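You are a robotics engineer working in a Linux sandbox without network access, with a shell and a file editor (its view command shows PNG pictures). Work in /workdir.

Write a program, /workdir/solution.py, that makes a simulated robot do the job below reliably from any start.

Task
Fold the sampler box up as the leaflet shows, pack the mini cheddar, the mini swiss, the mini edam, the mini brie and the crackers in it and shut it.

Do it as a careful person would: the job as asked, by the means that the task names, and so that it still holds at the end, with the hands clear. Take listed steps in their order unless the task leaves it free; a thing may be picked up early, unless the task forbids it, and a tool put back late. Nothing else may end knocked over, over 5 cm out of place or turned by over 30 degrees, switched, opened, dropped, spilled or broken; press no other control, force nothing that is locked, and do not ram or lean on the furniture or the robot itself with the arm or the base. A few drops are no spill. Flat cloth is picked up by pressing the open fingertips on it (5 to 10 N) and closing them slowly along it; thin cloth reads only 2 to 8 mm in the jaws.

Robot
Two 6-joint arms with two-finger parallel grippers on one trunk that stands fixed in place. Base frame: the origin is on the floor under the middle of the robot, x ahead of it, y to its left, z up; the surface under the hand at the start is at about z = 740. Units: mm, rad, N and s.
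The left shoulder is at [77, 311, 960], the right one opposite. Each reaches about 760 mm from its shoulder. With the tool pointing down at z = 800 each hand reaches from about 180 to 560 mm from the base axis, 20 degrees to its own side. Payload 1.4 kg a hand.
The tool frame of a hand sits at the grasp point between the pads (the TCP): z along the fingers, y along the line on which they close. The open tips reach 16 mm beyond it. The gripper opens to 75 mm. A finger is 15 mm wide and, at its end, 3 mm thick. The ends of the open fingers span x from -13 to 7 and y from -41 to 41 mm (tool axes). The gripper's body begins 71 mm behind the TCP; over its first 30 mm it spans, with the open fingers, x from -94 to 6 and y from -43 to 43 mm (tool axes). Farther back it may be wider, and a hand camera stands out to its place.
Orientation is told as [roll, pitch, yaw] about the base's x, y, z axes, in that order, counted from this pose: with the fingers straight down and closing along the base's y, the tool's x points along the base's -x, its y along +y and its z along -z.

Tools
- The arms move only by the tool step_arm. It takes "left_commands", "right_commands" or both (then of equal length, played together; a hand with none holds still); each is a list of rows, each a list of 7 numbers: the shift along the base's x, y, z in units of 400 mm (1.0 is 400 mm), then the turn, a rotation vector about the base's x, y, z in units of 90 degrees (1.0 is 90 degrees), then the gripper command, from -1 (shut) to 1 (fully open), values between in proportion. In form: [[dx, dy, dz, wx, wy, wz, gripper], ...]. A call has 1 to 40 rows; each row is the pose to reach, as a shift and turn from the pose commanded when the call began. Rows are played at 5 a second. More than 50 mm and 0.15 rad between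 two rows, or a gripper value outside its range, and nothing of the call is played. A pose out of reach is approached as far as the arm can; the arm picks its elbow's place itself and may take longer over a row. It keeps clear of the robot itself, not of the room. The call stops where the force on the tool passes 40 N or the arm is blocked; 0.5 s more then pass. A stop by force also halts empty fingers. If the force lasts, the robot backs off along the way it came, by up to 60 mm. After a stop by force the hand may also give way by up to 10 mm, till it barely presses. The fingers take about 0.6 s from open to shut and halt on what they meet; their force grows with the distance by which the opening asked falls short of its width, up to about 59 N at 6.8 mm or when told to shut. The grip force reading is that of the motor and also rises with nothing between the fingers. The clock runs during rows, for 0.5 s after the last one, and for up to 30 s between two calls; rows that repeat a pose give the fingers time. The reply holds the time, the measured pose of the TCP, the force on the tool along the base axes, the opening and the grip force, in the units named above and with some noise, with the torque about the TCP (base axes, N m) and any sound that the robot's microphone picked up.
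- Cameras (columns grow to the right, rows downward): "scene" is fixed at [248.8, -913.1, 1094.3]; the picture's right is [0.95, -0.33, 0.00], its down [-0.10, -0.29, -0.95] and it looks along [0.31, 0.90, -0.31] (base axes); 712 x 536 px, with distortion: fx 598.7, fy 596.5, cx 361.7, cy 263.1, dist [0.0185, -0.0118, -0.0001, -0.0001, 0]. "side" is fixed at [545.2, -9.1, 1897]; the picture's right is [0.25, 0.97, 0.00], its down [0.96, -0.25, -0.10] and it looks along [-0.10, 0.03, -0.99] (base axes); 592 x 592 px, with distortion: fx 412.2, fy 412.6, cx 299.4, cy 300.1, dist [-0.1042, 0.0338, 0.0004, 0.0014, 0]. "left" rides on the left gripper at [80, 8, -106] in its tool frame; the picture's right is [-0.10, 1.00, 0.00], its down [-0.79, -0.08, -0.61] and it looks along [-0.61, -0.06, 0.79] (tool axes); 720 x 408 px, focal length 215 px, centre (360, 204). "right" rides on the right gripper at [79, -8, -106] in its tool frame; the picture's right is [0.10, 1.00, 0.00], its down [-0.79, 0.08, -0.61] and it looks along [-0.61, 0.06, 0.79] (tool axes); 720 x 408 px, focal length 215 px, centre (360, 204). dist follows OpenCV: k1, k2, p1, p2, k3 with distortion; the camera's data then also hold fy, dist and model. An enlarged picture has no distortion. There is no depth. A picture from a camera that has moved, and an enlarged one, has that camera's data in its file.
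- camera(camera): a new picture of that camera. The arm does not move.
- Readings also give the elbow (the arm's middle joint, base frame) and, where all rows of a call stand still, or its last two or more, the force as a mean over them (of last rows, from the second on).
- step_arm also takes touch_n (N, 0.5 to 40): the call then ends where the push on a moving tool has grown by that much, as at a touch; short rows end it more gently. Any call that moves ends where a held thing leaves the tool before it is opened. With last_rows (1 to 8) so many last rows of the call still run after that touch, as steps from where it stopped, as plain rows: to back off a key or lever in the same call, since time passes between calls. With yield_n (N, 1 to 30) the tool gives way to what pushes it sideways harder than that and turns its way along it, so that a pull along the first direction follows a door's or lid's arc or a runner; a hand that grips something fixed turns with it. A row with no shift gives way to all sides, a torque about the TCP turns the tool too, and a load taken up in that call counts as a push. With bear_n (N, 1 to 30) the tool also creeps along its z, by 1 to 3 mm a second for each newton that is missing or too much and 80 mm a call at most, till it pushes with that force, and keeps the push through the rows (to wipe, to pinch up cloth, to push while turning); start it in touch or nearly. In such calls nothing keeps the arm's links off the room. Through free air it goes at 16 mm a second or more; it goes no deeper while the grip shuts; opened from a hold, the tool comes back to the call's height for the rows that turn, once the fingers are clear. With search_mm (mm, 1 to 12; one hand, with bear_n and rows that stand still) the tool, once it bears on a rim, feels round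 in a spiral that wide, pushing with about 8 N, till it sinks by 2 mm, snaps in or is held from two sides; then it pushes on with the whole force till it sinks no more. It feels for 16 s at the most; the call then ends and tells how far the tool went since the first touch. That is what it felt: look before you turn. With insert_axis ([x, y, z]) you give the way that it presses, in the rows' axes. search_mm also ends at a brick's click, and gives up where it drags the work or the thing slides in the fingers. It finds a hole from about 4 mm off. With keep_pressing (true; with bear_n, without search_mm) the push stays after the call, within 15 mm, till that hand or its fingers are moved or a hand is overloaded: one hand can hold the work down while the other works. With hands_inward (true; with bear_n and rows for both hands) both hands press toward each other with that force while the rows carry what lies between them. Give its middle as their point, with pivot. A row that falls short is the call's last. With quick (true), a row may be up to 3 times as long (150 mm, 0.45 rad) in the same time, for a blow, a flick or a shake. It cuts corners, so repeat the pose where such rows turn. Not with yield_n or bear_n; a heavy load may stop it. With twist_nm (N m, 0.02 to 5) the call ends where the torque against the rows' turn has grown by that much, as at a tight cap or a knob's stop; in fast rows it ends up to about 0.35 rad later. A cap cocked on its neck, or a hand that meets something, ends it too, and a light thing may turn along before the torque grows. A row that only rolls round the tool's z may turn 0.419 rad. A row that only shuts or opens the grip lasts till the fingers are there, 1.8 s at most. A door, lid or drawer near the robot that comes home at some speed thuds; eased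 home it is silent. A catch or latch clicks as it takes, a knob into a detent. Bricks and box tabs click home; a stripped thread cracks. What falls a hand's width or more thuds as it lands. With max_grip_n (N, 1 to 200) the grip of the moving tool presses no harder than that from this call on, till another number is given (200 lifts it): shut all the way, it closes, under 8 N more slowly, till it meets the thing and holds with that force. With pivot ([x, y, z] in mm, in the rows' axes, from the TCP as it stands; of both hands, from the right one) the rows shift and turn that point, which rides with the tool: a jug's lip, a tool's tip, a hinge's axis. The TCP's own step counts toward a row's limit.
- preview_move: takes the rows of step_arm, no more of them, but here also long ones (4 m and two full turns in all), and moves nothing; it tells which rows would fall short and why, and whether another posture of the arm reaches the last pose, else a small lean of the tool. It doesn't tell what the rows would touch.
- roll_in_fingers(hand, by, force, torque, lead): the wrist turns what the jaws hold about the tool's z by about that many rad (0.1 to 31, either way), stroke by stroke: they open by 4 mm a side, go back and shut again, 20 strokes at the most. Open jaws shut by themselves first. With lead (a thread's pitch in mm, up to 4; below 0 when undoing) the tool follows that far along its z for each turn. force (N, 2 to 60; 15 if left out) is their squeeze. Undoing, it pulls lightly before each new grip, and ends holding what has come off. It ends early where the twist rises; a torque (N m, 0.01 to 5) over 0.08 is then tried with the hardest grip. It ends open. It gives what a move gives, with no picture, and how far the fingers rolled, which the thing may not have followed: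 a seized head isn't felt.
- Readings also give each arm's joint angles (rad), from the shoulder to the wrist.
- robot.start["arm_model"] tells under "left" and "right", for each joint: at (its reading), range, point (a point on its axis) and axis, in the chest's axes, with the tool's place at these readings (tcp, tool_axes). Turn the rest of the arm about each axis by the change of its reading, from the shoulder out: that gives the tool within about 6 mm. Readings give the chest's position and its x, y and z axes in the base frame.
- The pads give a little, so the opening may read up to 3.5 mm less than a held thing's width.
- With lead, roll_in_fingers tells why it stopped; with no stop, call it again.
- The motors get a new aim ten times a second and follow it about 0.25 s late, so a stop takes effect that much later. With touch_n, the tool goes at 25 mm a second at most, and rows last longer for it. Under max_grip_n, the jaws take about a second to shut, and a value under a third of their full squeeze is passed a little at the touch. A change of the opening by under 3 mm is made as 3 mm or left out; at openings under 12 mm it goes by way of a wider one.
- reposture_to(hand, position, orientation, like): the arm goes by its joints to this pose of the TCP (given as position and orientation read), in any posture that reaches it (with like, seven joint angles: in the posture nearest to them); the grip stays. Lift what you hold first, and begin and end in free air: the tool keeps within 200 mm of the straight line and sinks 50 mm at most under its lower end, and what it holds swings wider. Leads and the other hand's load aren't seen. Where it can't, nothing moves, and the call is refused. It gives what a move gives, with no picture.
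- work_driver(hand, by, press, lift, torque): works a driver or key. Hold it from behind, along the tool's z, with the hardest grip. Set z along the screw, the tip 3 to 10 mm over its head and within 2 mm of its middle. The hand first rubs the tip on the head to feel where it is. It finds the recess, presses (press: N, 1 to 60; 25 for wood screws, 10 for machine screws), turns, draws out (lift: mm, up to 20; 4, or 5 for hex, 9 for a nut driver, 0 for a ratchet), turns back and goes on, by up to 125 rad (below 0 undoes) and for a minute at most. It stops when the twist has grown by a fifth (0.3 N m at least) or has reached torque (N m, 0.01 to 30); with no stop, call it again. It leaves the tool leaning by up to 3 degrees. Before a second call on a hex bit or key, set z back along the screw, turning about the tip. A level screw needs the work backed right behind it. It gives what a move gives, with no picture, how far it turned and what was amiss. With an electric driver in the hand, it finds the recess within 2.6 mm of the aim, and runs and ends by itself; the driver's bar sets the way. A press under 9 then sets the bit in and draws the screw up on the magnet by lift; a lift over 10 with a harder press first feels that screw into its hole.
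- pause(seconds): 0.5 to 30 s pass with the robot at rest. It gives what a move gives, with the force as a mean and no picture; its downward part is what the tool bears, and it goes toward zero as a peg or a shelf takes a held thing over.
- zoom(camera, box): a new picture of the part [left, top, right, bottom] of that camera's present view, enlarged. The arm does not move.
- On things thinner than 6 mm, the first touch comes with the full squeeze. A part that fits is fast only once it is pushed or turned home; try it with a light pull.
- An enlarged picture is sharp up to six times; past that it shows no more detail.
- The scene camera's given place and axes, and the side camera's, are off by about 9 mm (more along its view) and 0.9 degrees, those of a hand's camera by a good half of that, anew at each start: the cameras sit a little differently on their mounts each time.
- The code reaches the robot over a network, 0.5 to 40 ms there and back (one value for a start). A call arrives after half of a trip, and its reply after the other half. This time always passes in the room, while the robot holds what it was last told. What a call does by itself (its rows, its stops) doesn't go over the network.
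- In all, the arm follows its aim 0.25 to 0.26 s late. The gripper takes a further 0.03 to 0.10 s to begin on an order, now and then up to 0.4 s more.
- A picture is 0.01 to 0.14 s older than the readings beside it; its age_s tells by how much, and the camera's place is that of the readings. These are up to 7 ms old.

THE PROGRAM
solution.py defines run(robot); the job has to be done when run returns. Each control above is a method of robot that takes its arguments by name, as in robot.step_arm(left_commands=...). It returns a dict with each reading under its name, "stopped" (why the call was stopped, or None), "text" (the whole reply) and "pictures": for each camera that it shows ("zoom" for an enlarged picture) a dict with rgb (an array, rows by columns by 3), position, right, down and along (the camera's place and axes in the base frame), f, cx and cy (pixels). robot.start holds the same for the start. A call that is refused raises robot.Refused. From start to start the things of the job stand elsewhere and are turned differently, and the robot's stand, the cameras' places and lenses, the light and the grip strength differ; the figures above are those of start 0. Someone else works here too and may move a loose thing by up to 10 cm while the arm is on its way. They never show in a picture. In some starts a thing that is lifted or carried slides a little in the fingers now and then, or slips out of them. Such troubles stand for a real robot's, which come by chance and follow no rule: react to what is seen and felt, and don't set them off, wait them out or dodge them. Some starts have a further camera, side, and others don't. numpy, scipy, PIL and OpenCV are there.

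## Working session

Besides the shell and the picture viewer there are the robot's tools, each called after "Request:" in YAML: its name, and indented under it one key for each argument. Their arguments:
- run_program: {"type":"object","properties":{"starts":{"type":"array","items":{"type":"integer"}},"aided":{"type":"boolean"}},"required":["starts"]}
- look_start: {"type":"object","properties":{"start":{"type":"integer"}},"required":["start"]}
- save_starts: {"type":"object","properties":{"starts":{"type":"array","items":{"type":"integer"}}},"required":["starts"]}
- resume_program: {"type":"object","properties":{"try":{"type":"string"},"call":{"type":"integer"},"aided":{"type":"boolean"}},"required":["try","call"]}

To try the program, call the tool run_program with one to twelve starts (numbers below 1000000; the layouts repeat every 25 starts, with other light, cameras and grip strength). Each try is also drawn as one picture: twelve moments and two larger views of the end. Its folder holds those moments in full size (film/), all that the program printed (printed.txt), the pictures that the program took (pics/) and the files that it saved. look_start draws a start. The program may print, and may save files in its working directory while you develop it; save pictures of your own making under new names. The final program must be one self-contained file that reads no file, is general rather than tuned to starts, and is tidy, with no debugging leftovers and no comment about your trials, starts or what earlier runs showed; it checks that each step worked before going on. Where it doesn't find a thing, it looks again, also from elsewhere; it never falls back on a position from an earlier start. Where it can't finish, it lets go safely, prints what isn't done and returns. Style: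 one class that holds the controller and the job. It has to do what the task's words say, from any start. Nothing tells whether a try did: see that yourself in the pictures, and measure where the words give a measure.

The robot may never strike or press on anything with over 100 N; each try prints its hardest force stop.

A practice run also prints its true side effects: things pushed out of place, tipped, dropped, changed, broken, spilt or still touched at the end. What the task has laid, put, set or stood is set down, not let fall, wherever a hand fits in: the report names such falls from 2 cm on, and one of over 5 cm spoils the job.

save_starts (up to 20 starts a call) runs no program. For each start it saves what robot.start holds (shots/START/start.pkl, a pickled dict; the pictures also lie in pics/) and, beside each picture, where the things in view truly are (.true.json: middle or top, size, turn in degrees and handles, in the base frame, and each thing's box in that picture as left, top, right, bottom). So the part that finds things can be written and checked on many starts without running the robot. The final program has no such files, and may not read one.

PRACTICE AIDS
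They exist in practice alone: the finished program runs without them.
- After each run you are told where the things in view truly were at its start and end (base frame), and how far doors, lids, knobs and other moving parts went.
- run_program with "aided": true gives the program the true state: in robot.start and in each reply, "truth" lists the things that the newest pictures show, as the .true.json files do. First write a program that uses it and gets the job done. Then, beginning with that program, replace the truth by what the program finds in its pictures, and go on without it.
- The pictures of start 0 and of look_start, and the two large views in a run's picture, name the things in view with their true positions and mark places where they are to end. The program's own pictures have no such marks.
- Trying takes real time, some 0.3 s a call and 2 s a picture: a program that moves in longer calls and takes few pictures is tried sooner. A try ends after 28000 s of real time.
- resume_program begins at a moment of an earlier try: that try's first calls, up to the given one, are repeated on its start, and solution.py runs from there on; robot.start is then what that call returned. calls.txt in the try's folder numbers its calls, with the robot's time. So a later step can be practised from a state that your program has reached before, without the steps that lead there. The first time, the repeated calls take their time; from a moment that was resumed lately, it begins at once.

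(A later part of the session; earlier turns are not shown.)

```bash
cd /workdir; cat src/rig.py src/sight.py
```

```text
from vision import *


class Rig:
    def __init__(self, robot):
        self.robot, self.reply = robot, robot.start
        chest, models = np.array(robot.start["chest position"]), robot.start["arm_model"]
        self.nominal, self.arms = ({h: arm_from(models[h], chest) for h in HANDS} for _ in range(2))
        self.command = {h: self.read_joints(h) for h in HANDS}
        self.opening = {h: self.gap(h) for h in HANDS}
        self.pushes, self.trim, self.leads = ({h: np.zeros(6) for h in HANDS} for _ in range(3))
        self.bands, self.adrift = dict.fromkeys(HANDS, BAND), set()
        self.stands = {h: self.arms[h].stand for h in HANDS}
        self.cameras, self.mounts, self.gains = robot.start["pictures"], {}, {}
        for name, picture in self.cameras.items():
            R, t = camera_of(picture)
            p, tool = self.read_pose(name) if name in HANDS else (np.zeros(3), np.eye(3))
            self.mounts[name] = (tool.T @ R, tool.T @ (t - p))
        self.fixed = [name for name in self.cameras if name not in HANDS]
        self.place, self.angles = None, dict.fromkeys(CREASES, 0.0)
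        self.table, self.furniture, self.items, self.packed, self.close_views = None, [], {}, {}, []
        self.carrying, self.working, self.latched, self.clicked = None, HANDS[0], False, False
        self.tried, self.shunned, self.chance = {}, [], np.random.default_rng(0)

    # ---- readings

    def read_pose(self, h):
        return np.array(self.reply[h + "_position"]), Rotation.from_euler("xyz", self.reply[h + "_orientation"]).as_matrix() @ DOWN

    def read_joints(self, h):
        """The read joint angles, refined by the read tool pose."""
        (p, R), q = self.read_pose(h), np.array(self.reply[h + "_joint angles"])[JOINTS]
        here, axes_here, points, axes = forward(self.nominal[h], q)
        J = np.vstack([np.cross(axes, here - points).T, 130 * axes.T])
        return q + np.linalg.solve(J.T @ J + 150 ** 2 * np.eye(6), J.T @ np.r_[p - here, 130 * turn_of(R @ axes_here.T)])

    def joints(self, h):
        """The true joint angles: the read ones with their offsets, flex and play."""
        q = self.read_joints(h)
        lag = self.command[h] - q
        load = GAIN * (lag - np.clip(lag, -1.5 * BAND, 1.5 * BAND))
        return q + self.arms[h].offset + FLEX_PER_NM * (gravity_torque(self.arms[h], q) - load) - PLAY * np.tanh(2 * lag / BAND)

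    def pose(self, h):
        return forward(self.arms[h], self.joints(h))[:2]

    def gap(self, h):
        return self.reply[h + "_finger_gap"]

    def miss(self, h, k):
        p, R = self.pose(h)
        return p + R @ k.offset - k.tip

    def camera_pose(self, name):
        (p, tool), (R, t) = self.pose(name) if name in HANDS else (np.zeros(3), np.eye(3)), self.mounts[name]
        return tool @ R, p + tool @ t

    def look(self, name, points=None, margin=12):
        """A picture and its camera's pose; with points, an enlarged one that frames them."""
        pose = self.camera_pose(name)
        if points is None:
            picture = self.call("camera", camera=name)["pictures"][name]
        else:
            size = np.array(self.cameras[name]["rgb"].shape[1::-1], float)
            uv = project(self.cameras[name], pose, np.asarray(points))
            low, high = np.clip(uv.min(0) - margin, 0, size), np.clip(uv.max(0) + margin, 0, size)
            half = size * np.clip(((high - low) / size).max(), 1 / 6, 1) / 2
            centre = np.clip((low + high) / 2, half, size - half)
            picture = self.call("zoom", camera=name, box=[int(v) for v in np.r_[centre - half, centre + half]])["pictures"]["zoom"]
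        return {**picture, "rgb": (picture["rgb"] * self.gains.get(name, 1.0)).astype(np.float32)}, pose

    # ---- control

    def call(self, name, **arguments):
        try:
            reply = getattr(self.robot, name)(**arguments)
        except self.robot.Refused as refusal:
            raise Setback(str(refusal)) from refusal
        if "left_position" in reply:
            self.reply = reply
        self.clicked |= bool(re.search("heard.*click", reply["text"]))
        return reply

    def anchor(self, h, q):
        """After a stop the robot's commanded pose is known only roughly; this sets it afresh, to a posture."""
        p, R = forward(self.nominal[h], q)[:2]
        self.call("reposture_to", hand=h, position=p.tolist(), orientation=Rotation.from_matrix(R @ DOWN).as_euler("xyz").tolist(),
                  like=np.insert(q, 2, 0).tolist())
        self.command[h] = q
        self.adrift.discard(h)

    def commands_for(self, h, path, pushes=None):
        """Joint commands that lead the true joints along path against friction and give the pushes."""
        arm, here = self.arms[h], self.joints(h)
        weight = gravity_torque(arm, path)
        leads = []
        for q in path:
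            moving = np.abs(q - here) > rad(0.08)
            self.leads[h] = np.where(moving, np.sign(q - here), 0.7 * self.leads[h])
            here = np.where(moving, q, here)
            leads.append(self.leads[h])
        commands = (path - arm.offset - FLEX_PER_NM * weight + self.trim[h]
                    + np.array(leads) * (self.bands[h] + BAND_PER_NM * np.abs(weight) + PLAY)
                    + (0 if pushes is None else push_offsets(arm, path, pushes)))
        commands[:-1] += HURRY * np.diff(path, axis=0)
        return np.clip(commands, arm.range[:, 0] + 0.01, arm.range[:, 1] - 0.01)

    def learn(self, h, before, most=7.0, unloaded=False):
        """Take from the last move what the joints need beyond their friction, up to a force of most (N)."""
        arm, q = self.arms[h], self.read_joints(h)
        band = self.bands[h] + BAND_PER_NM * np.abs(gravity_torque(arm, q))
        stretch = 1 + GAIN * FLEX_PER_NM
        drive = self.command[h] - q - (push_offsets(arm, q, self.pushes[h]) + self.trim[h]) / stretch
        way = np.sign(self.leads[h]) * ((q - before) * self.leads[h] > rad(0.15))
        surplus = np.where(way != 0, drive - way * band, drive - np.clip(drive, -band, band))
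        if unloaded:
            self.bands[h] = np.clip(self.bands[h] + 0.15 * way * surplus, 0.5 * BAND, 2 * BAND)
        p, _, points, axes = forward(arm, q)
        limit = most * norm(np.cross(axes, p - points)) / 1000 / GAIN + rad(0.5)
        self.trim[h] = np.clip(self.trim[h] + 0.75 * stretch * surplus, -limit, limit)

    def play(self, plans, hold=0, **options):
        """Play {hand: (joint commands, openings)} in step, with hold more rows at the end."""
        count = max(len(q) for q, _ in plans.values())
        todo = {h: np.c_[q, np.broadcast_to(gaps, len(q))][np.minimum(np.arange(count + hold), len(q) - 1)]
                for h, (q, gaps) in plans.items()}
        for _ in range(30):
            todo, arguments = self.split_rows(todo), {}
            for h, rows in todo.items():
                (p0, R0), (p, R) = (forward(self.nominal[h], q)[:2] for q in (self.command[h], rows[:40, :6]))
                arguments[h + "_commands"] = np.c_[(p - p0) / 400, running_turns(R @ R0.T) / (np.pi / 2),
                                                   np.clip(rows[:40, 6] / 37.5 - 1, -1, 1)].tolist()
            if "short" in self.call("preview_move", **arguments)["text"]:
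                raise Setback("the arm has no room for its move")
            stopped, played = self.call("step_arm", **arguments, **options)["stopped"], len(p)
            if stopped:
                played = min(int(re.search(r"row (\d+)|$", stopped).group(1) or played), played) - 1
            for h, rows in todo.items():
                self.command[h], self.opening[h] = rows[max(played - 1, 0), :6], rows[max(played - 1, 0), 6]
                todo[h] = rows[played:]
            if stopped:
                # A stop cancels the lead of both hands. Card that slips from the fingers, or holds them up, is no reason to give up.
                wanted, self.command, self.adrift = self.command, {h: self.read_joints(h) for h in HANDS}, set(HANDS)
                blocked = "blocked" in stopped and played == len(p) - 1 and any(self.pushes[h].any() for h in todo)
                if self.carrying or not (blocked or "left the tool" in stopped):
                    self.pushes, self.trim = ({h: np.zeros(6) for h in HANDS} for _ in range(2))
                    raise Setback(stopped)
                for h in set(HANDS) - set(todo):
                    if self.pushes[h].any():
                        self.play({h: (wanted[h][None], self.opening[h])}, 1)
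                for h in todo if blocked else ():
                    todo[h], self.pushes[h] = todo[h][1:], np.zeros(6)
            if not any(map(len, todo.values())):
                return
        raise Setback("the arm keeps stopping")

    def split_rows(self, todo):
        table = {h: np.vstack([np.r_[self.command[h], self.opening[h]], rows]) for h, rows in todo.items()}
        parts = 1
        for h, rows in table.items():
            p, R = forward(self.arms[h], rows[:, :6])[:2]
            turns = norm(turn_of(R[1:] @ R[:-1].transpose(0, 2, 1)))
            parts = np.maximum(parts, np.ceil(np.maximum(norm(np.diff(p, axis=0)) / 45, turns / 0.14)))
        times = np.concatenate([i + np.arange(1, n + 1) / n for i, n in enumerate(parts)])
        return {h: np.array([np.interp(times, np.arange(len(rows)), c) for c in rows.T]).T for h, rows in table.items()}

    def joint_line(self, h, start, goal):
        p, R = forward(self.arms[h], np.linspace(start, goal, 9))[:2]
        span = max(norm(np.diff(p, axis=0)).max() / 32, norm(turn_of(R[1:] @ R[:-1].transpose(0, 2, 1))).max() / 0.125)
        return np.linspace(start, goal, int(8 * span) + 2)[1:]

    def path_for(self, h, keys):
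        """Joint angles, pushes and openings that lead from the present pose through the keys."""
        (p, R), gap, push = self.pose(h), self.opening[h], self.pushes[h]
        rows = []
        for k in keys:
            start, spin = p + R @ k.offset, turn_of(k.R @ R.T)
            count = int(max(1, norm(k.tip - start) / k.step, norm(spin) / 0.1, norm((k.push - push)[:3]) / 7) + 0.7)
            for u in np.arange(1, count + 1) / count:
                axes = turn(spin * u) @ R
                rows.append((start + (k.tip - start) * u - axes @ k.offset, axes, gap + (k.opening - gap) * u, push + (k.push - push) * u))
            p, R, gap, push = k.tip - k.R @ k.offset, k.R, k.opening, k.push
        p, R, gaps, pushes = map(np.array, zip(*rows))
        return inverse(self.arms[h], p, R)[0], pushes, gaps

    def follow(self, strokes, hold=0, every=0, unloaded=False, most=7.0, patience=0, **options):
        """Lead hands through their keys; with every, correct the lead after each so many rows and wait for a late hand."""
        paths = {h: self.path_for(h, keys) for h, keys in strokes.items()}
        count = max(len(path[0]) for path in paths.values())
        for rows in np.array_split(np.arange(count), -(-count // every) if every else 1):
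            for _ in range(1 + patience):
                plans, aims, before = {}, {}, {h: self.read_joints(h) for h in paths}
                for h, path in paths.items():
                    q, pushes, gaps = (part[np.minimum(rows, len(part) - 1)] for part in path)
                    plans[h], self.pushes[h] = (self.commands_for(h, q, pushes), gaps), pushes[-1]
                    aims[h] = forward(self.arms[h], q[-1])[0]
                self.play(plans, hold * (rows[-1] == count - 1), **options)
                for h in paths if every else ():
                    self.learn(h, before[h], most, unloaded)
                misses = np.array([self.pose(h)[0] - aims[h] for h in paths])
                # A hand that is held up would strike the table when it comes free.
                if norm(misses).max() < 4.5 or misses[:, 2].max() > 12:
                    break
                rows = rows[-1:]
            if patience and (norm(misses).max() > 20 or misses[:, 2].max() > 12):
                raise Setback("the hand is held off its way")

    def settle(self, h, k, tolerance=1.0, tries=4, unloaded=True, most=7.0):
        """Take out what friction has left of the way to a key."""
        for _ in range(tries):
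            if norm(self.miss(h, k)) < tolerance:
                break
            self.follow({h: [k]}, 1, 8, unloaded, most)
from strokes import *


class Sight(Strokes):
    # ---- calibration

    def survey(self):
        """Find the blank, and from it the joints' offsets and the cameras' true places."""
        for _ in range(4):
            self.find_blank()
            before = self.sight_blank(self.fixed[-1])
            sightings = []
            for h in HANDS:
                for q in self.survey_postures(h):
                    with suppress(Setback):
                        self.travel(h, q, 75.0, 2)
                        sightings.append((h, self.joints(h) - self.arms[h].offset, self.sight_blank(h, close=False)))
                self.stand_by(h)
            after = self.sight_blank(self.fixed[-1])
            origin = frame_at(self.place)[1]
            if before and after and norm((origin - before.t) @ before.R - (origin - after.t) @ after.R) < 2.5:
                if self.calibrate_arms([sighting for sighting in sightings if sighting[2]]):
                    break
        else:
            raise Setback("the cameras could not be calibrated")
        for name in self.fixed:
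            fit = self.sight_blank(name)
            if fit:
                self.mounts[name] = (fit.R, fit.t)
        self.find_furniture()

    def find_blank(self):
        for h in HANDS:
            self.play({h: (self.commands_for(h, self.joint_line(h, self.joints(h), self.parked(h))), 75.0)}, 1)
        self.place, match = locate_blank([self.look(name) for name in self.fixed])
        if match < 0.5:
            self.place, match = locate_blank([self.look(name) for name in self.cameras])
        for name in self.cameras:
            self.gains[name] = self.gains.get(name, 1.0) * colour_gains(*self.look(name), self.place)
        self.find_furniture()

    def find_furniture(self):
        names = self.fixed if len(self.fixed) > 1 else self.cameras
        self.table, leaflet = locate_furniture([self.view(name) for name in names], self.place)
        self.furniture = [] if leaflet is None else [leaflet_block(leaflet)]

    def survey_postures(self, h, count=7, n=3000):
        """Varied postures from which the hand's camera sees much of the blank."""
        axes, origin = frame_at(self.place)
        side, draw = np.sign(self.arms[h].points[0][1]), partial(self.chance.uniform, size=(n, 1))
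        p = vec(draw(260, 500), side * draw(-40, 260), TABLE + draw(80, 170))
        R = turn(vec(draw(-0.5, 0.5), draw(-0.5, 0.5), 0)) @ turn(draw(-3, 3) * UP) @ DOWN
        q, room = inverse(self.arms[h], p, R)
        eye = p + R @ self.mounts[h][1]
        x, y, z = np.moveaxis((origin + FLAT_POINTS[::6] @ axes.T - eye[:, None]) @ (R @ self.mounts[h][0]), -1, 0)
        seen = ((abs(x) < 1.55 * z) & (y > -0.85 * z) & (y < np.where(abs(x) < 0.8 * z, -0.05, 0.85) * z)).mean(1)
        options = q[(room > 0.15) & (eye[:, 2] > TABLE + 130) & (seen > 0.45)]
        options = options[self.transit_room(h, options, 75.0) > 40]
        chosen = [options.mean(0)]
        for _ in range(count):
            chosen.append(options[norm((options[:, None] - np.array(chosen)) * [1.5, 1, 1, 1.3, 1.5, 0.6]).min(1).argmax()])
        return sorted(chosen[1:], key=lambda q: q[5])

    def sight_blank(self, name, close=True):
        """Where a camera must be for the flat blank to lie at its supposed place."""
        axes, origin = frame_at(self.place)
        picture, pose = self.look(name, origin + FLAT_POINTS @ axes.T if close else None, 30)
        seen, _ = locate_blank([(picture, pose)], near=self.place)
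        fit = fit_camera_to_blank(picture, pose, seen)
        if fit:
            spin = axes @ frame_at(seen)[0].T
            both = np.kron(np.eye(2), spin)
            return changed(fit, R=spin @ fit.R, t=spin @ (fit.t - frame_at(seen)[1]) + origin, information=both @ fit.information @ both.T)

    def calibrate_arms(self, sightings):
        """Fit the blank's place, the joints' offsets, the stands and the cameras' mounts; odd sightings are left out."""
        origin = frame_at(self.place)[1]
        scatter = np.diag([0.4 ** 2] * 3 + [rad(0.15) ** 2] * 3)
        scales = np.r_[40, 40, rad(4), np.tile(np.r_[rad([0.7, 1.3, 1.0, 2, 1.5, 2.5]), 3, 3, 3, rad([0.35] * 3), 7, 3, 3, rad([0.2, 0.4])], 2)]

        def unpack(x, h):
            own, foot = x[3 + 17 * HANDS.index(h):][:17], self.arms[h].points[0]
            lean = turn(vec(own[15], own[16] + STAND_LEAN, 0))
            return (changed(self.arms[h], offset=own[:6], stand=(lean, foot + own[12:15] - lean @ foot)),
                    (turn(own[9:12]) @ self.mounts[h][0], self.mounts[h][1] + own[6:9]))

        def misfit(scaled):
            x, out = scaled * scales, [scaled]
            spin, models = turn(UP * x[2]), {h: unpack(x, h) for h in HANDS}
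            for (h, q, fit), root in zip(sightings, roots):
                arm, (R, t) = models[h]
                p, tool = forward(arm, q + arm.offset)[:2]
                seen = spin @ (fit.t - origin) + origin + x[:3] * LEVEL
                out.append(root @ np.r_[p + tool @ t - seen, turn_of(tool @ R @ (spin @ fit.R).T)])
            return np.concatenate(out)

        while all(sum(sighting[0] == h for sighting in sightings) >= 4 for h in HANDS):
            roots = [np.linalg.cholesky(np.linalg.inv(scatter + 4 * np.linalg.inv(fit.information))).T for _, _, fit in sightings]
            result = least_squares(misfit, np.zeros(len(scales)), loss="soft_l1", f_scale=2.0)
            self.errors = errors = norm(result.fun[len(scales):].reshape(-1, 6))
            if errors.max() < 7:
                x = result.x * scales
                self.place = self.place + x[:3]
                for h in HANDS:
                    self.arms[h], self.mounts[h] = unpack(x, h)
                    self.stands[h] = self.arms[h].stand
                return True
            del sightings[errors.argmax()]
        return False

    # ---- watching

    def view(self, name, points=None):
        picture, pose = self.look(name, points)
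        return changed(study(picture, pose, norm(pose[1] - frame_at(self.place)[1])), loose=name in HANDS)

    def view_of_goods(self, name, weight=1.0, points=None):
        view = self.view(name, points)
        balls = [hand_balls(*self.pose(h), self.gap(h)) if h == name else arm_balls(self.arms[h], self.joints(h)) for h in HANDS]
        hidden = hidden_by(view, [np.concatenate(part) for part in zip(*balls)], self.furniture)
        return SimpleNamespace(picture=view.picture, pose=view.pose, goods=item_evidence(view, self.frames(), hidden), weight=weight)

    def box_corners(self, margin=25.0):
        points = np.vstack([t + np.c_[PANELS[name].outline, np.zeros(len(PANELS[name].outline))] @ R.T for name, (R, t) in self.frames().items()])
        return np.vstack([points + margin * shift for shift in (AHEAD, -AHEAD, ACROSS, -ACROSS, UP)])

    def is_shut(self):
        return min(self.angles["back"], self.angles["lid"], self.angles["flap"] + 12) > 84

    def observe(self):
        """Stand by and see where the box and the goods are, and how far each crease is folded."""
        self.stand_by()
        self.find_box()
        for name, spot in self.packed.items():
            self.items[name] = changed(self.items[name], place=placed_on(self.place, spot))
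        if self.angles["lid"] < 20 or not self.packed:
            self.find_goods()

    def find_box(self):
        for _ in range(3):
            guess, views = self.place, [self.view(name, self.box_corners()) for name in self.cameras]
            self.place, self.angles = meaning(track_box(views, state_of(guess, self.angles)))
            if norm(self.place - guess) < 20:
                break
        rolled = self.angles["top"] + self.angles["inner"] > 165
        self.latched = self.angles["front"] > 80 and (self.latched or self.clicked or rolled)
        if self.latched:
            self.angles.update(dict.fromkeys(("front", *EARS[:2]), 90.0), top=80.0, inner=100.0)
            self.angles.update({side: np.clip(self.angles[side], 86, 90) for side in SIDES})

    def outlooks(self):
        """More and more views of the table: first from where the cameras are, then from a hand that goes looking."""
        tray = self.spot("base", *np.array(list(product((-120, 120), (-120, 120), (0, 50)))).T[..., None])
        yield [self.view_of_goods(name, 1.0, points) for name in self.fixed for points in (None, tray)[:1 + bool(self.packed)]]
        yield [self.view_of_goods(h, 0.4) for h in HANDS]
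        for h, bearing in product(HANDS, (-25, 50)):
            foot = self.arms[h].points[0]
            heading = bearing * np.sign(foot[1])
            point = foot * LEVEL + 370 * turn(UP * rad(heading))[:, 0] + (TABLE + 215) * UP
            self.travel(h, inverse(self.arms[h], point, hand_axes(ACROSS, pitch=20, skew=heading))[0], 75.0, 1)
            yield [self.view_of_goods(name, 0.7) for name in (h, *self.fixed)]

    def find_goods(self):
        """Look till each item is clearly seen, or nothing speaks against its being where it was."""
        def is_sure(item):
            return item.score > (0 if item.name in self.items and norm(item.place - self.items[item.name].place) < 6 else 0.8)

        views, self.close_views = self.close_views, []
        for more in self.outlooks():
            views += more
            found = locate_items(views, self.items, self.packed, self.table)
            if len(found) == len(ITEMS) and all(name in self.packed or is_sure(item) for name, item in found.items()):
                break
        self.items = found
        self.packed = {name: seen_from(self.place, item.place) for name, item in found.items() if name in self.packed and self.is_inside(item.place)}
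        self.stand_by()

    def note(self, name, place):
        """An item has been put to a place."""
        self.items[name] = changed(self.items[name], place=place)
        if self.is_inside(place):
            self.packed[name] = seen_from(self.place, place)

    def confirm(self, h, tip, name=None):
        """See with a hand's own camera that its work is in place, and correct the arm's model by the little that it seems off."""
        if name:
            old, views = self.items[name], [self.view_of_goods(h)]
            near = fit_item(views, old, 0)
            pivot, shift, spin = frame_at(old.place)[1], (near.place - old.place) * LEVEL, (near.place - old.place) * UP
            if near.score < max(0.25, fit_shapes(views, name, old.place).score - 0.15) or norm(shift) > 14:
                self.close_views = views
                raise Moved(f"the {name} has moved")
        else:
            pivot, (shift, spin, match) = tip, fit_to_box(self.view(h), state_of(self.place, self.angles), tip, self.chance)
            if match < 0.15 or norm(shift) > 10:
                raise Moved("the box has moved")
            shift, spin = shift / 2, spin / 2
        back, (R, t) = turn(-spin), self.arms[h].stand
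        self.arms[h].stand = (back @ R, back @ (t - shift - pivot) + pivot)
```

```bash
cd /workdir; cat src/planner.py; cat dev/lab.py
```

```text
from rig import *


class Planner(Rig):
    # ---- planning

    def frames(self, **angles):
        return panel_frames(self.place, {**self.angles, **angles})

    def spot(self, name, x, y, z=0.0, **angles):
        R, t = self.frames(**angles)[name]
        return t + apply(R, vec(x, y, z))

    def outward(self, name):
        """The way out from a panel's crease when it lies flat."""
        return frame_at(self.place)[0] @ PANELS[name].out

    def obstacles(self, but=None, margin=1.0):
        buts = (but, self.carrying and self.carrying.name)
        return self.furniture + [block for name, item in self.items.items() if name not in buts for block in item_blocks(item, margin)]

    def is_inside(self, place):
        return self.latched and np.abs(seen_from(self.place, place)[:2]).max() < 95

    def options(self, h, family, choices, touched=(), pressed=(), blocks=None, keep=40, leeway=7, need=4):
        """The best strokes of a family, over all combinations of its choices ({name: {value: cost}}).

        The fingertips may meet the touched panels, and the whole hand the pressed ones."""
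        index = np.indices([len(values) for values in choices.values()]).reshape(len(choices), -1)
        if not index.size:
            return []
        picks = {name: np.reshape(list(values), (len(values), -1))[i].astype(float) for (name, values), i in zip(choices.items(), index)}
        costs = sum(np.array(list(values.values()))[i] for values, i in zip(choices.values(), index))
        for old in self.shunned:
            if old.hand == h and old.pick.keys() == picks.keys():
                costs = costs + 1.5 * np.mean([(values == old.pick[name]).all(1) for name, values in picks.items()], 0) ** 2
        keys, arm = family(**picks), self.arms[h]

        def gathered(name, *shape):
            return np.stack([np.broadcast_to(getattr(k, name), (len(costs), *shape)) for k in keys], 1)

        R, gap = gathered("R", 3, 3), gathered("gap", 1)
        p = gathered("tip", 3) - apply(R, gathered("offset", 3))
        q, room = inverse(arm, p, R)
        leads = push_offsets(arm, q, gathered("push", 6))
        sent, costs = q + leads - arm.offset, costs + 2 * np.abs(leads).max((1, 2))
        smooth = np.abs(np.diff(q, axis=1)).max((1, 2)) < 1
        margin = np.where(smooth, np.minimum(room, joint_room(arm, sent) + 0.05).min(1) / 0.12, -1)
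        live = np.flatnonzero(margin > 0)
        live = live[np.argsort(costs[live] - merit(margin[live]))][:6 * keep]
        if not len(live):
            return []
        room = np.minimum(*(chest_room(arm_balls(self.nominal[h], c[live])).min(1) for c in (sent, q - arm.offset))) * need / 22
        blocks = self.obstacles() if blocks is None else blocks
        for i, k in enumerate(keys):
            centres, radii = hand_balls(p[live, i], R[live, i], gap[live, i])
            room = np.minimum(room, (centres[..., 2] - radii - TABLE)[:, ~IS_TIP].min(1))
            low, high = centres.min(0) - radii[:, None] - 10, centres.max(0) + radii[:, None] + 10
            panels = [(panel_block(name, frame), name in touched)
                      for name, frame in self.frames(**key_row(k, live).angles).items() if name not in pressed]
            for block, touch in panels + [(block, False) for block in blocks]:
                middle, size = np.atleast_2d(block[1]), np.abs(block[0]) @ block[2]
                near = ((low < (middle + size).max(0)) & (high > (middle - size).min(0))).all(1) & ~(IS_TIP & touch)
                if near.any():
                    room = np.minimum(room, block_room(block, centres[:, near], radii[near]).min(1) + leeway * touch)
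        margin[live] = np.minimum(margin[live], room / need)
        return [SimpleNamespace(hand=h, keys=[key_row(k, i) for k in keys], q=q[i], sent=sent[i], margin=margin[i], cost=costs[i],
                                pick={name: values[i].squeeze()[()] for name, values in picks.items()})
                for i in live[np.argsort(costs[live] - merit(margin[live]))][:keep] if margin[i] > 0]

    def swept(self, keys):
        """Blocks that fill the room which the panels pass through during a stroke."""
        last, blocks = self.frames(), []
        for k in keys:
            for name, frame in self.frames(**k.angles).items():
                if np.abs(frame[0] - last[name][0]).max() > 0.15:
                    R, middle, half = panel_block(name, frame)
                    blocks.append((R, middle, half + 4))
                    last[name] = frame
        return blocks

    def best_pair(self, movers, holders, cost=None, during=slice(None), held=-1):
        """The stroke and the other hand's hold that go best together."""
        best = plan_of()
        if not movers or not holders:
            return best
        models = {"q": self.arms, "sent": self.nominal}
        balls = {name: arm_balls(arms[holders[0].hand], np.array([getattr(o, name)[held] for o in holders])) for name, arms in models.items()}
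        for mover in movers:
            margin = np.minimum(mover.margin, [o.margin for o in holders])
            costs = mover.cost + np.array([o.cost + (cost(mover, o) if cost else 0) for o in holders])
            live = np.flatnonzero(merit(margin) - costs > best.score)
            if len(live):
                for name, spare in (("q", 0), ("sent", 25)):
                    q, (centres, radii) = getattr(mover, name)[during], balls[name]
                    some = q[np.linspace(0, len(q) - 1, 5).astype(int)]
                    room = apart(arm_balls(models[name][mover.hand], some), (centres[live, None], radii)).min(1)
                    margin[live] = np.minimum(margin[live], (room - spare) / 22)
                i = live[(merit(margin) - costs)[live].argmax()]
                best = best_plan([best, plan_of([mover, holders[i]], margin[i], costs[i])])
        return best

    def transit_room(self, h, q, gap):
        """Free room of postures (..., 6) from the table, the box, other things, the chest and the other arm."""
        arm, other = self.arms[h], OTHER[h]
        links, (p, R) = arm_balls(arm, q), forward(arm, q)[:2]
        centres, radii = hand_balls(p, R, gap)
        centres, radii = np.concatenate([centres, links[0][..., 3:13, :]], -2), np.r_[radii, links[1][3:13] - 12]
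        if self.carrying:
            load = p[..., None, :] + self.carrying.corners @ np.swapaxes(R, -1, -2)
            centres, radii = np.concatenate([centres, load], -2), np.r_[radii, np.full(load.shape[-2], 3)]
        room = np.minimum((centres[..., 2] - radii).min(-1) - TABLE - 10, chest_room(links) + 18)
        for posture, spare in ((self.joints(other), 0), (self.command[other] + self.arms[other].offset, 25)):
            room = np.minimum(room, apart(links, arm_balls(self.arms[other], posture)) - spare)
        for block in self.obstacles() + [panel_block(name, frame) for name, frame in self.frames().items()]:
            low = (centres[..., 2] - radii).min(-1) < block[1][2] + np.abs(block[0][2]) @ block[2] + 25
            room[low] = np.minimum(room[low], block_room(block, centres[low], radii).min(-1))
        return room

    def way_to(self, h, goal, gap):
        """Joint angles that lead to a posture through free air, round about where the straight way is too tight."""
        start, limits = self.joints(h), self.arms[h].range
        u = np.linspace(0, 1, 12)[:, None]
        ends = self.transit_room(h, np.array([start, goal]), gap)
        need = np.minimum(25, np.minimum(ends[0] - 3 + np.linspace(0, 120, 24), ends[1] - 3 + np.linspace(120, 0, 24)))
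        best = (-np.inf, None)
        for scatter in (0, 0.15, 0.3, 0.5, 0.8):
            count = 40 if scatter else 1
            drift = self.chance.normal(0, scatter, (count, 6)) + scatter * np.array([0, -0.8, 0.5, 0, 0, 0])
            vias = np.clip(start + self.chance.uniform(0.2, 0.8, (count, 1)) * (goal - start) + drift, limits[:, 0] + 0.1, limits[:, 1] - 0.1)
            ways = np.concatenate([start + u * (vias[:, None] - start), vias[:, None] + u * (goal - vias[:, None])], 1)
            score = np.minimum((self.transit_room(h, ways, gap) - need).min(1), 0) - norm(drift)
            best = max(best, (score.max(), vias[score.argmax()]), key=lambda b: b[0])
            if best[0] > -2.5:
                break
        self.tightest = best[0]
        return np.vstack([self.joint_line(h, start, best[1]), self.joint_line(h, best[1], goal)])

    def low_way_to(self, h, goal, gap):
        """Joint angles that carry an item to a posture as low as the things in between allow, so that it could not fall far."""
        arm, start = self.arms[h], self.joints(h)
        index, heights = np.arange(4 + int(1.5 * len(self.joint_line(h, start, goal)))), np.arange(45, 300, 15)
        u = index[:, None] / index[-1]
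        p, R = forward(arm, start + u * (goal - start))[:2]
        best = (np.inf, None)
        for bulge in (0, 50, 100, 150):
            ground = (p + bulge * np.sin(np.pi * u) * unit((p - arm.points[0]) * LEVEL)) * LEVEL
            q = inverse(arm, ground + (TABLE + heights[:, None, None]) * UP, R)[0].clip(*(arm.range + [0.08, -0.08]).T)
            free = self.transit_room(h, q, gap) > 12
            levels = (free.argmax(0) - 2 * np.maximum(np.abs(index - index[:, None]) - 1, 0)).max(1)
            if free[levels, index].all() and np.abs(np.diff(q[levels, index], axis=0)).max() < 0.4:
                best = min(best, (levels.mean() + bulge / 100, q[levels, index]), key=lambda b: b[0])
        if best[1] is None:
            return self.way_to(h, goal, gap)
        return np.vstack([self.joint_line(h, start, best[1][0]), best[1][1:], self.joint_line(h, best[1][-1], goal)])

    def travel(self, h, goal, gap=None, hold=0):
        gap, self.arms[h].stand = self.opening[h] if gap is None else gap, self.stands[h]
        path = (self.low_way_to if self.carrying else self.way_to)(h, goal, max(gap, self.opening[h]))
        self.pushes[h], self.trim[h] = np.zeros(6), np.zeros(6)
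        self.play({h: (self.commands_for(h, path), gap)}, hold)
        if hold:
            self.learn(h, self.read_joints(h) - (goal - path[-min(len(path), 4)]), unloaded=True)

    def parked(self, h):
        """A posture beside the work, from which the hand's camera sees it and which hides it from no other."""
        side = np.sign(self.arms[h].points[0][1])
        return inverse(self.nominal[h], vec(280, 390 * side, TABLE + 280), hand_axes(ACROSS, 7 * side, 33, skew=-18 * side))[0]

    def is_parked(self, h, slack=0.08):
        return np.abs(self.joints(h) - self.parked(h)).max() < slack

    def stand_by(self, *hands):
        for h in hands or HANDS:
            if not self.is_parked(h):
                self.travel(h, self.parked(h), hold=1)
            if h in self.adrift and not hands:
                self.anchor(h, self.command[h])

    def escape(self, h):
        """Where no planned way is accepted: go up as far as the arm will, and on by a way of the robot's own."""
        rise = min(TABLE + 220 - self.read_pose(h)[0][2], 160)
        if rise > 0:
            self.call("step_arm", **{h + "_commands": [[0, 0, rise * u / 400, 0, 0, 0, self.opening[h] / 37.5 - 1] for u in np.linspace(0.1, 1, 10)]})
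        self.command[h], self.pushes[h], self.trim[h] = self.read_joints(h), np.zeros(6), np.zeros(6)
        self.anchor(h, self.parked(h))

    def withdraw(self, h, *shifts, gap=None):
        """Take the push off a hand and move it straight by the shifts."""
        p, R = self.pose(h)
        self.trim[h] = np.zeros(6)
        here = key(p + R[:, 2] * TIP, R, self.opening[h], step=14)
        opened = changed(here, opening=here.gap if gap is None else gap)
        self.follow({h: [here]}, 1)
        self.follow({h: [opened] * (1 if gap is None else 3) + [raised(opened, 0, shift) for shift in np.cumsum(shifts, 0)]})
import os,sys
os.environ.setdefault('OMP_NUM_THREADS','1'); os.environ.setdefault('OPENBLAS_NUM_THREADS','1')
sys.path.insert(0,os.environ.get('SRC','/workdir/src'))
from job import *
import pickle,time,glob,traceback
cv2.setNumThreads(1)
np.set_printoptions(precision=1,suppress=True,linewidth=220)
TRUE={'front wall':'front','wall top':'top','inner wall':'inner','back wall':'back','lid':'lid','lid flap':'flap',
 'right side':'side+','left side':'side-','right front ear':'front ear+','left front ear':'front ear-','right back ear':'back ear+','left back ear':'back ear-','right lid wing':'wing+','left lid wing':'wing-'}
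SH={n:n.replace('front ear','fe').replace('back ear','be').replace('side','s').replace('wing','w') for n in CREASES}
def fa(a): return ' '.join(f'{SH[n]}={v:.0f}' for n,v in a.items() if abs(v)>2.5)
def fp(p): return f'({p[0]:.0f},{p[1]:.0f},{np.degrees(p[2])%360:.0f})'
def fs(o): return f"{o.hand[0]}{o.margin:.1f} "+','.join(f"{k[:3]}={np.round(v).astype(int)}".replace(' ','_') for k,v in o.pick.items())
def brief(t): return re.sub(r'stopped in |the |hand is |force on the tool passed its limit at | hand|arm was |[;(] ?(the readings|the comm|hand on).*','',t)[:60]
def slim(items): return {n:(i.place,int(i.height>23),i.score) for n,i in items.items()}
def fat(items): return {n:changed(SHAPES[n][v[1]],place=v[0],score=v[2]) if isinstance(v,tuple) else changed(SHAPES[n][0],place=v,score=1.) for n,v in items.items()}
class Lab(Job):
    aided=True; stop_after=None; rich=True
    def __init__(s,robot,state=None):
        s.clicked=s.latched=False; s.packed={}; s.seen=None; s.told={}; s.truth={}; s.calls=0; s.shots=[]; s.notes=[]; s.cpu=0
        if state:
            s.__dict__.update(pickle.load(open(state,'rb'))); s.robot=robot
            s.items={n:p if hasattr(p,'place') else changed(SHAPES[n][0],place=p,score=1.) for n,p in s.items.items()}
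            if not hasattr(s,'close_views'): s.close_views=[]
            if 'left_position' in robot.start: s.reply=robot.start
        else: super().__init__(robot)
    def log(s,*a):
        with open('log.txt','a') as f: print(*a,file=f)
    def call(s,name,**a):
        try: r=super().call(name,**a)
        finally: s.calls+=1
        for t in r.get('truth') or []: s.truth[t['name'].replace('sampler box ','')]=t
        for l in r['text'].split('\n'):
            if 'heard' in l: s.notes.append(f'[{s.calls} {l[:40]}]')
        if r.get('stopped'): s.notes.append(f"[{s.calls} STOP {brief(r['stopped'])}]")
        if name=='preview_move' and 'short' in r['text']: s.notes.append(f"[{s.calls} {r['text'][:170]}]")
        if name=='step_arm':
            with open('moves.pkl','ab') as f: pickle.dump(dict(n=s.calls,t=r['time_s'],place=s.place,**{h:dict(cmd=s.command[h].copy(),q=s.read_joints(h),F=np.array(r[h+'_contact_force']),T=np.array(r[h+'_torque']),pose=s.pose(h),grip=r[h+'_finger_force'],gap=s.gap(h),push=s.pushes[h].copy(),trim=s.trim[h].copy()) for h in HANDS}),f)
        return r
    def look(s,name,points=None,margin=12):
        pic,pose=super().look(name,points,margin)
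        s.shots.append(dict(n=s.calls,cam=name,zoom=points is not None,pose=pose,gains=s.gains.get(name,1.),meta={k:v for k,v in pic.items() if k!='rgb'})); return pic,pose
    def save(s):
        pickle.dump({k:v for k,v in s.__dict__.items() if k not in('robot','close_views','stop_after','rich','aided','around','watch','names','cams','chunk','span')},open(f'state{s.calls}.pkl','wb'))
    def mine(s,t):
        R,d,a=s.bias; return np.r_[R@np.array(t['centre'][:2])+d,rad(t['yaw'])+a]
    def true_state(s):
        T=s.truth; box=s.mine(T['sampler box']) if 'sampler box' in T else None
        return box,{TRUE[n]:t['now'] for n,t in T.items() if n in TRUE and 'now' in t},{n.split()[-1]:s.mine(t) for n,t in T.items() if n.split()[-1] in ITEMS and 'goal' not in n}
    def record(s,kind,**more):
        with open('obs.pkl','ab') as f: pickle.dump(dict(kind=kind,shots=s.shots,place=s.place,angles=dict(s.angles),items=slim(s.items),packed=dict(s.packed),truth=s.true_state() if s.truth else None,raw=s.truth,
            balls=[arm_balls(s.arms[h],s.joints(h)) for h in HANDS],hands=[hand_balls(*s.pose(h),s.gap(h)) for h in HANDS],table=s.table,furniture=s.furniture,**more),f)
    def survey(s):
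        super().survey(); s.log('survey t=%.0f'%s.reply['time_s'],fp(s.place),'errors',len(s.errors),s.errors.max().round(1),'table',s.table[0,0])
        if s.truth:
            T=s.truth['sampler box']; a=wrapped(s.place[2]-rad(T['yaw'])); R=turn(UP*a)[:2,:2]; s.bias=(R,s.place[:2]-R@np.array(T['centre'][:2]),a)
    def find_box(s):
        s.shots=[]; s.truth={}; guess=(s.place,dict(s.angles)); super().find_box()
        s.record('observe',guess=guess); moved=s.place-guess[0]; moved[2]=np.degrees(wrapped(moved[2]))
        news={n:v for n,v in s.angles.items() if abs(v-s.told.get(n,0))>4}; s.told.update(news); wrong=[]
        if s.truth:
            box,a,_=s.true_state(); mine={**s.angles,'inner':s.angles['inner']+s.angles['top']}
            if 'inner' in a: a['inner']=a['inner']+a['top'] if 'top' in a else mine['inner']
            wrong=[f'TRUE {SH[n]}={v:.0f}' for n,v in a.items() if n!='top' and abs(v-mine[n])>6]
            if box is not None and norm(box[:2]-s.place[:2])>3: wrong.append('TRUE '+fp(box))
        s.log('   ->',*([fp(s.place),'off',moved] if np.abs(moved).max()>2.5 else []),*[f'{SH[n]}={v:.0f}' for n,v in news.items()],*wrong,*s.notes); s.notes=[]
    def find_goods(s):
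        s.shots=[]; s.truth={}; old=dict(s.items); super().find_goods(); out=[]
        s.record('goods',old=slim(old))
        if len(s.shots)>4: out.append(f'{len(s.shots)} views')
        out+=[f'{n} lost' for n in ITEMS if n not in s.items]+[f'{n} off {norm((p.place-old[n].place)[:2]):.0f}' for n,p in s.items.items() if n in old and norm((p.place-old[n].place)[:2])>7]+[f'{n} on edge' for n,p in s.items.items() if p.height>23]
        if s.truth:
            for n,p in s.true_state()[2].items():
                k=len(ITEMS[n].turns); e=(s.items[n].place if n in s.items else p)-p; e[2]=np.degrees(wrapped(k*e[2])/k)
                if norm(e[:2])>6 or abs(e[2])>9: out.append(f'WRONG {n} {e}')
            out+=[f"{n} tilt {t['tilt']}" for n,t in s.truth.items() if t.get('tilt',0)>2.5 and n not in TRUE]
        if out: s.log('     goods:',*out)
    def confirm(s,h,tip,item=None):
        s.shots=[]; s.truth={}; p0,R0=s.pose(h); q=s.joints(h)
        try: super().confirm(h,tip,item)
        finally:
            p,R=s.pose(h); d=p+R@R0.T@(tip-p0)-tip; s.record('confirm',item=item,h=h,tip=tip,q=q,stand=s.stands[h],d=d,spin=turn_of(R@R0.T))
            if norm(d)>3.5: s.notes.append(f'[fix {h[0]} {d.round()}]'.replace('.',''))
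    def follow(s,strokes,*a,**k):
        super().follow(strokes,*a,**k); h=next(iter(strokes))
        if sys._getframe(1).f_code.co_name=='grasp': s.notes.append(f"{s.opening[h]:.1f}/{s.gap(h):.1f}/{s.reply[h+'_finger_force']:.1f}")
        if sys._getframe(1).f_code.co_name=='lift' and len(strokes[h])>5: s.notes.append(f'nip:{s.gap(h):.0f}')
    def approach(s,stroke):
        try: super().approach(stroke)
        finally:
            m=norm(s.miss(stroke.hand,stroke.keys[1]))
            if m>3: s.notes.append(f'[settle {m:.0f}]')
    def way_to(s,h,goal,gap):
        w=super().way_to(h,goal,gap)
        if s.tightest<-6: s.notes.append(f'[{s.calls} tight {h[0]} {s.tightest:.0f}]')
        return w
    def attempt(s,label,plan,action,*a,**k):
        s.log(f'@{s.mark} t={s.reply["time_s"]:.0f} {label} {plan.score:.1f}',' | '.join(fs(o) for o in plan.strokes))
        super().attempt(label,plan,action,*a,**k)
    def retreat(s):
        s.log('   SETBACK',s.calls,brief(str(sys.exc_info()[1])),'/'.join(f.name for f in traceback.extract_tb(sys.exc_info()[2]) if f.name not in('loop','work','advance','attempt')),*s.notes); s.notes=[]
        p,R=s.pose(s.working); pts=p+110*np.vstack([np.eye(3),-np.eye(3)])*[1,1,.6]
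        if not isinstance(sys.exc_info()[1],Moved) and p[2]<TABLE+200: cv2.imwrite(f'sb{s.calls}.jpg',np.vstack([np.hstack([cv2.resize(s.look(n,None if n in HANDS else pts)[0]['rgb'],(600,400)) for n in row]) for row in (s.fixed,HANDS)]).clip(0,255).astype(np.uint8)[...,::-1])
        super().retreat()
    def work(s):
        s.mark=s.calls; s.save()
        if s.stop_after and s.stop_after(s): return False
        return super().work()
    def go(s):
        try:
            if s.place is None: s.survey()
            s.loop()
        except Exception as e: s.log('END',traceback.format_exc()[-700:] if not isinstance(e,(Stuck,Setback)) else repr(e))
        s.log('end t=%.0f calls=%d cpu=%.0f mb=%.0f'%(s.reply['time_s'],s.calls,time.process_time(),__import__('resource').getrusage(0).ru_maxrss/1e3))
def resume(robot,cls=Lab):
    st=robot.start; S=os.getcwd().split('_')[-1]
    if 'arm_model' in st and st.get('time_s',1)<.01: return cls(robot)
    for f in sorted(glob.glob(f'/workdir/runs/*_{S}/state*.pkl'),key=os.path.getmtime)[::-1]:
        d=pickle.load(open(f,'rb')); r=d['reply']
        if 'mounts' in d and 'fixed' in d and isinstance(d['fixed'],list) and -.1<st['time_s']-r['time_s']<1.5 and ('left_position' not in st or np.abs(np.r_[r['left_position'],r['right_position']]-np.r_[st['left_position'],st['right_position']]).max()<1.5):
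            return cls(robot,f)
    raise SystemExit('no state')
def offline(path,cls=Lab):
    class R: pass
    r=R(); r.start={}; return cls(r,path)
def records(path):
    out=[]
    with open(path,'rb') as f:
        while True:
            try: out.append(pickle.load(f))
            except EOFError: return out
class Watch(Lab):
    """Pictures and truth after each follow() of the named methods."""
    watch=(); chunk=2; cams=('scene',); around=None; names=None
    def peek(s,tag,k=None,h=None):
        s.truth={}
        c=s.around(s) if s.around else s.spot('base',0,0); pts=c+s.span*np.vstack([np.eye(3),-np.eye(3)])*[1,1,.5]
        for name in s.cams: pic,_=s.look(name,pts); cv2.imwrite(f'w{s.calls:04d}_{name}.png',pic['rgb'][...,::-1])
        s.look('side',pts)
        box,a,_=s.true_state(); A=frame_at(s.place)[0]; m=s.miss(h,k)@A if k else ''
        d='' if box is None else np.r_[((box-s.place)*LEVEL)@A[:,:2],np.degrees(wrapped(box[2]-s.place[2]))]
        s.log('    ',s.calls,tag,fa({n:v for n,v in a.items() if s.names is None or n in s.names}),'box',d,'miss',m,'F',np.array(s.reply[h+'_contact_force'])@A,'gap %.1f/%.0f'%(s.gap(h),s.reply[h+'_finger_force']),*s.notes); s.notes=[]
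    span=130
    def follow(s,strokes,hold=0,*a,**o):
        names=[f.name for f in traceback.extract_stack()]
        if names[-2] not in s.watch: return super().follow(strokes,hold,*a,**o)
        n=max(map(len,strokes.values()))
        for i in range(0,n,s.chunk):
            part={h:k[i:i+s.chunk] or k[-1:] for h,k in strokes.items()}; h=next(iter(part))
            try: super().follow(part,hold*(i+s.chunk>=n),*a,**o)
            finally: s.peek('want '+fa({n:float(np.squeeze(v)) for n,v in part[h][-1].angles.items()})+' |',part[h][-1],h)
```

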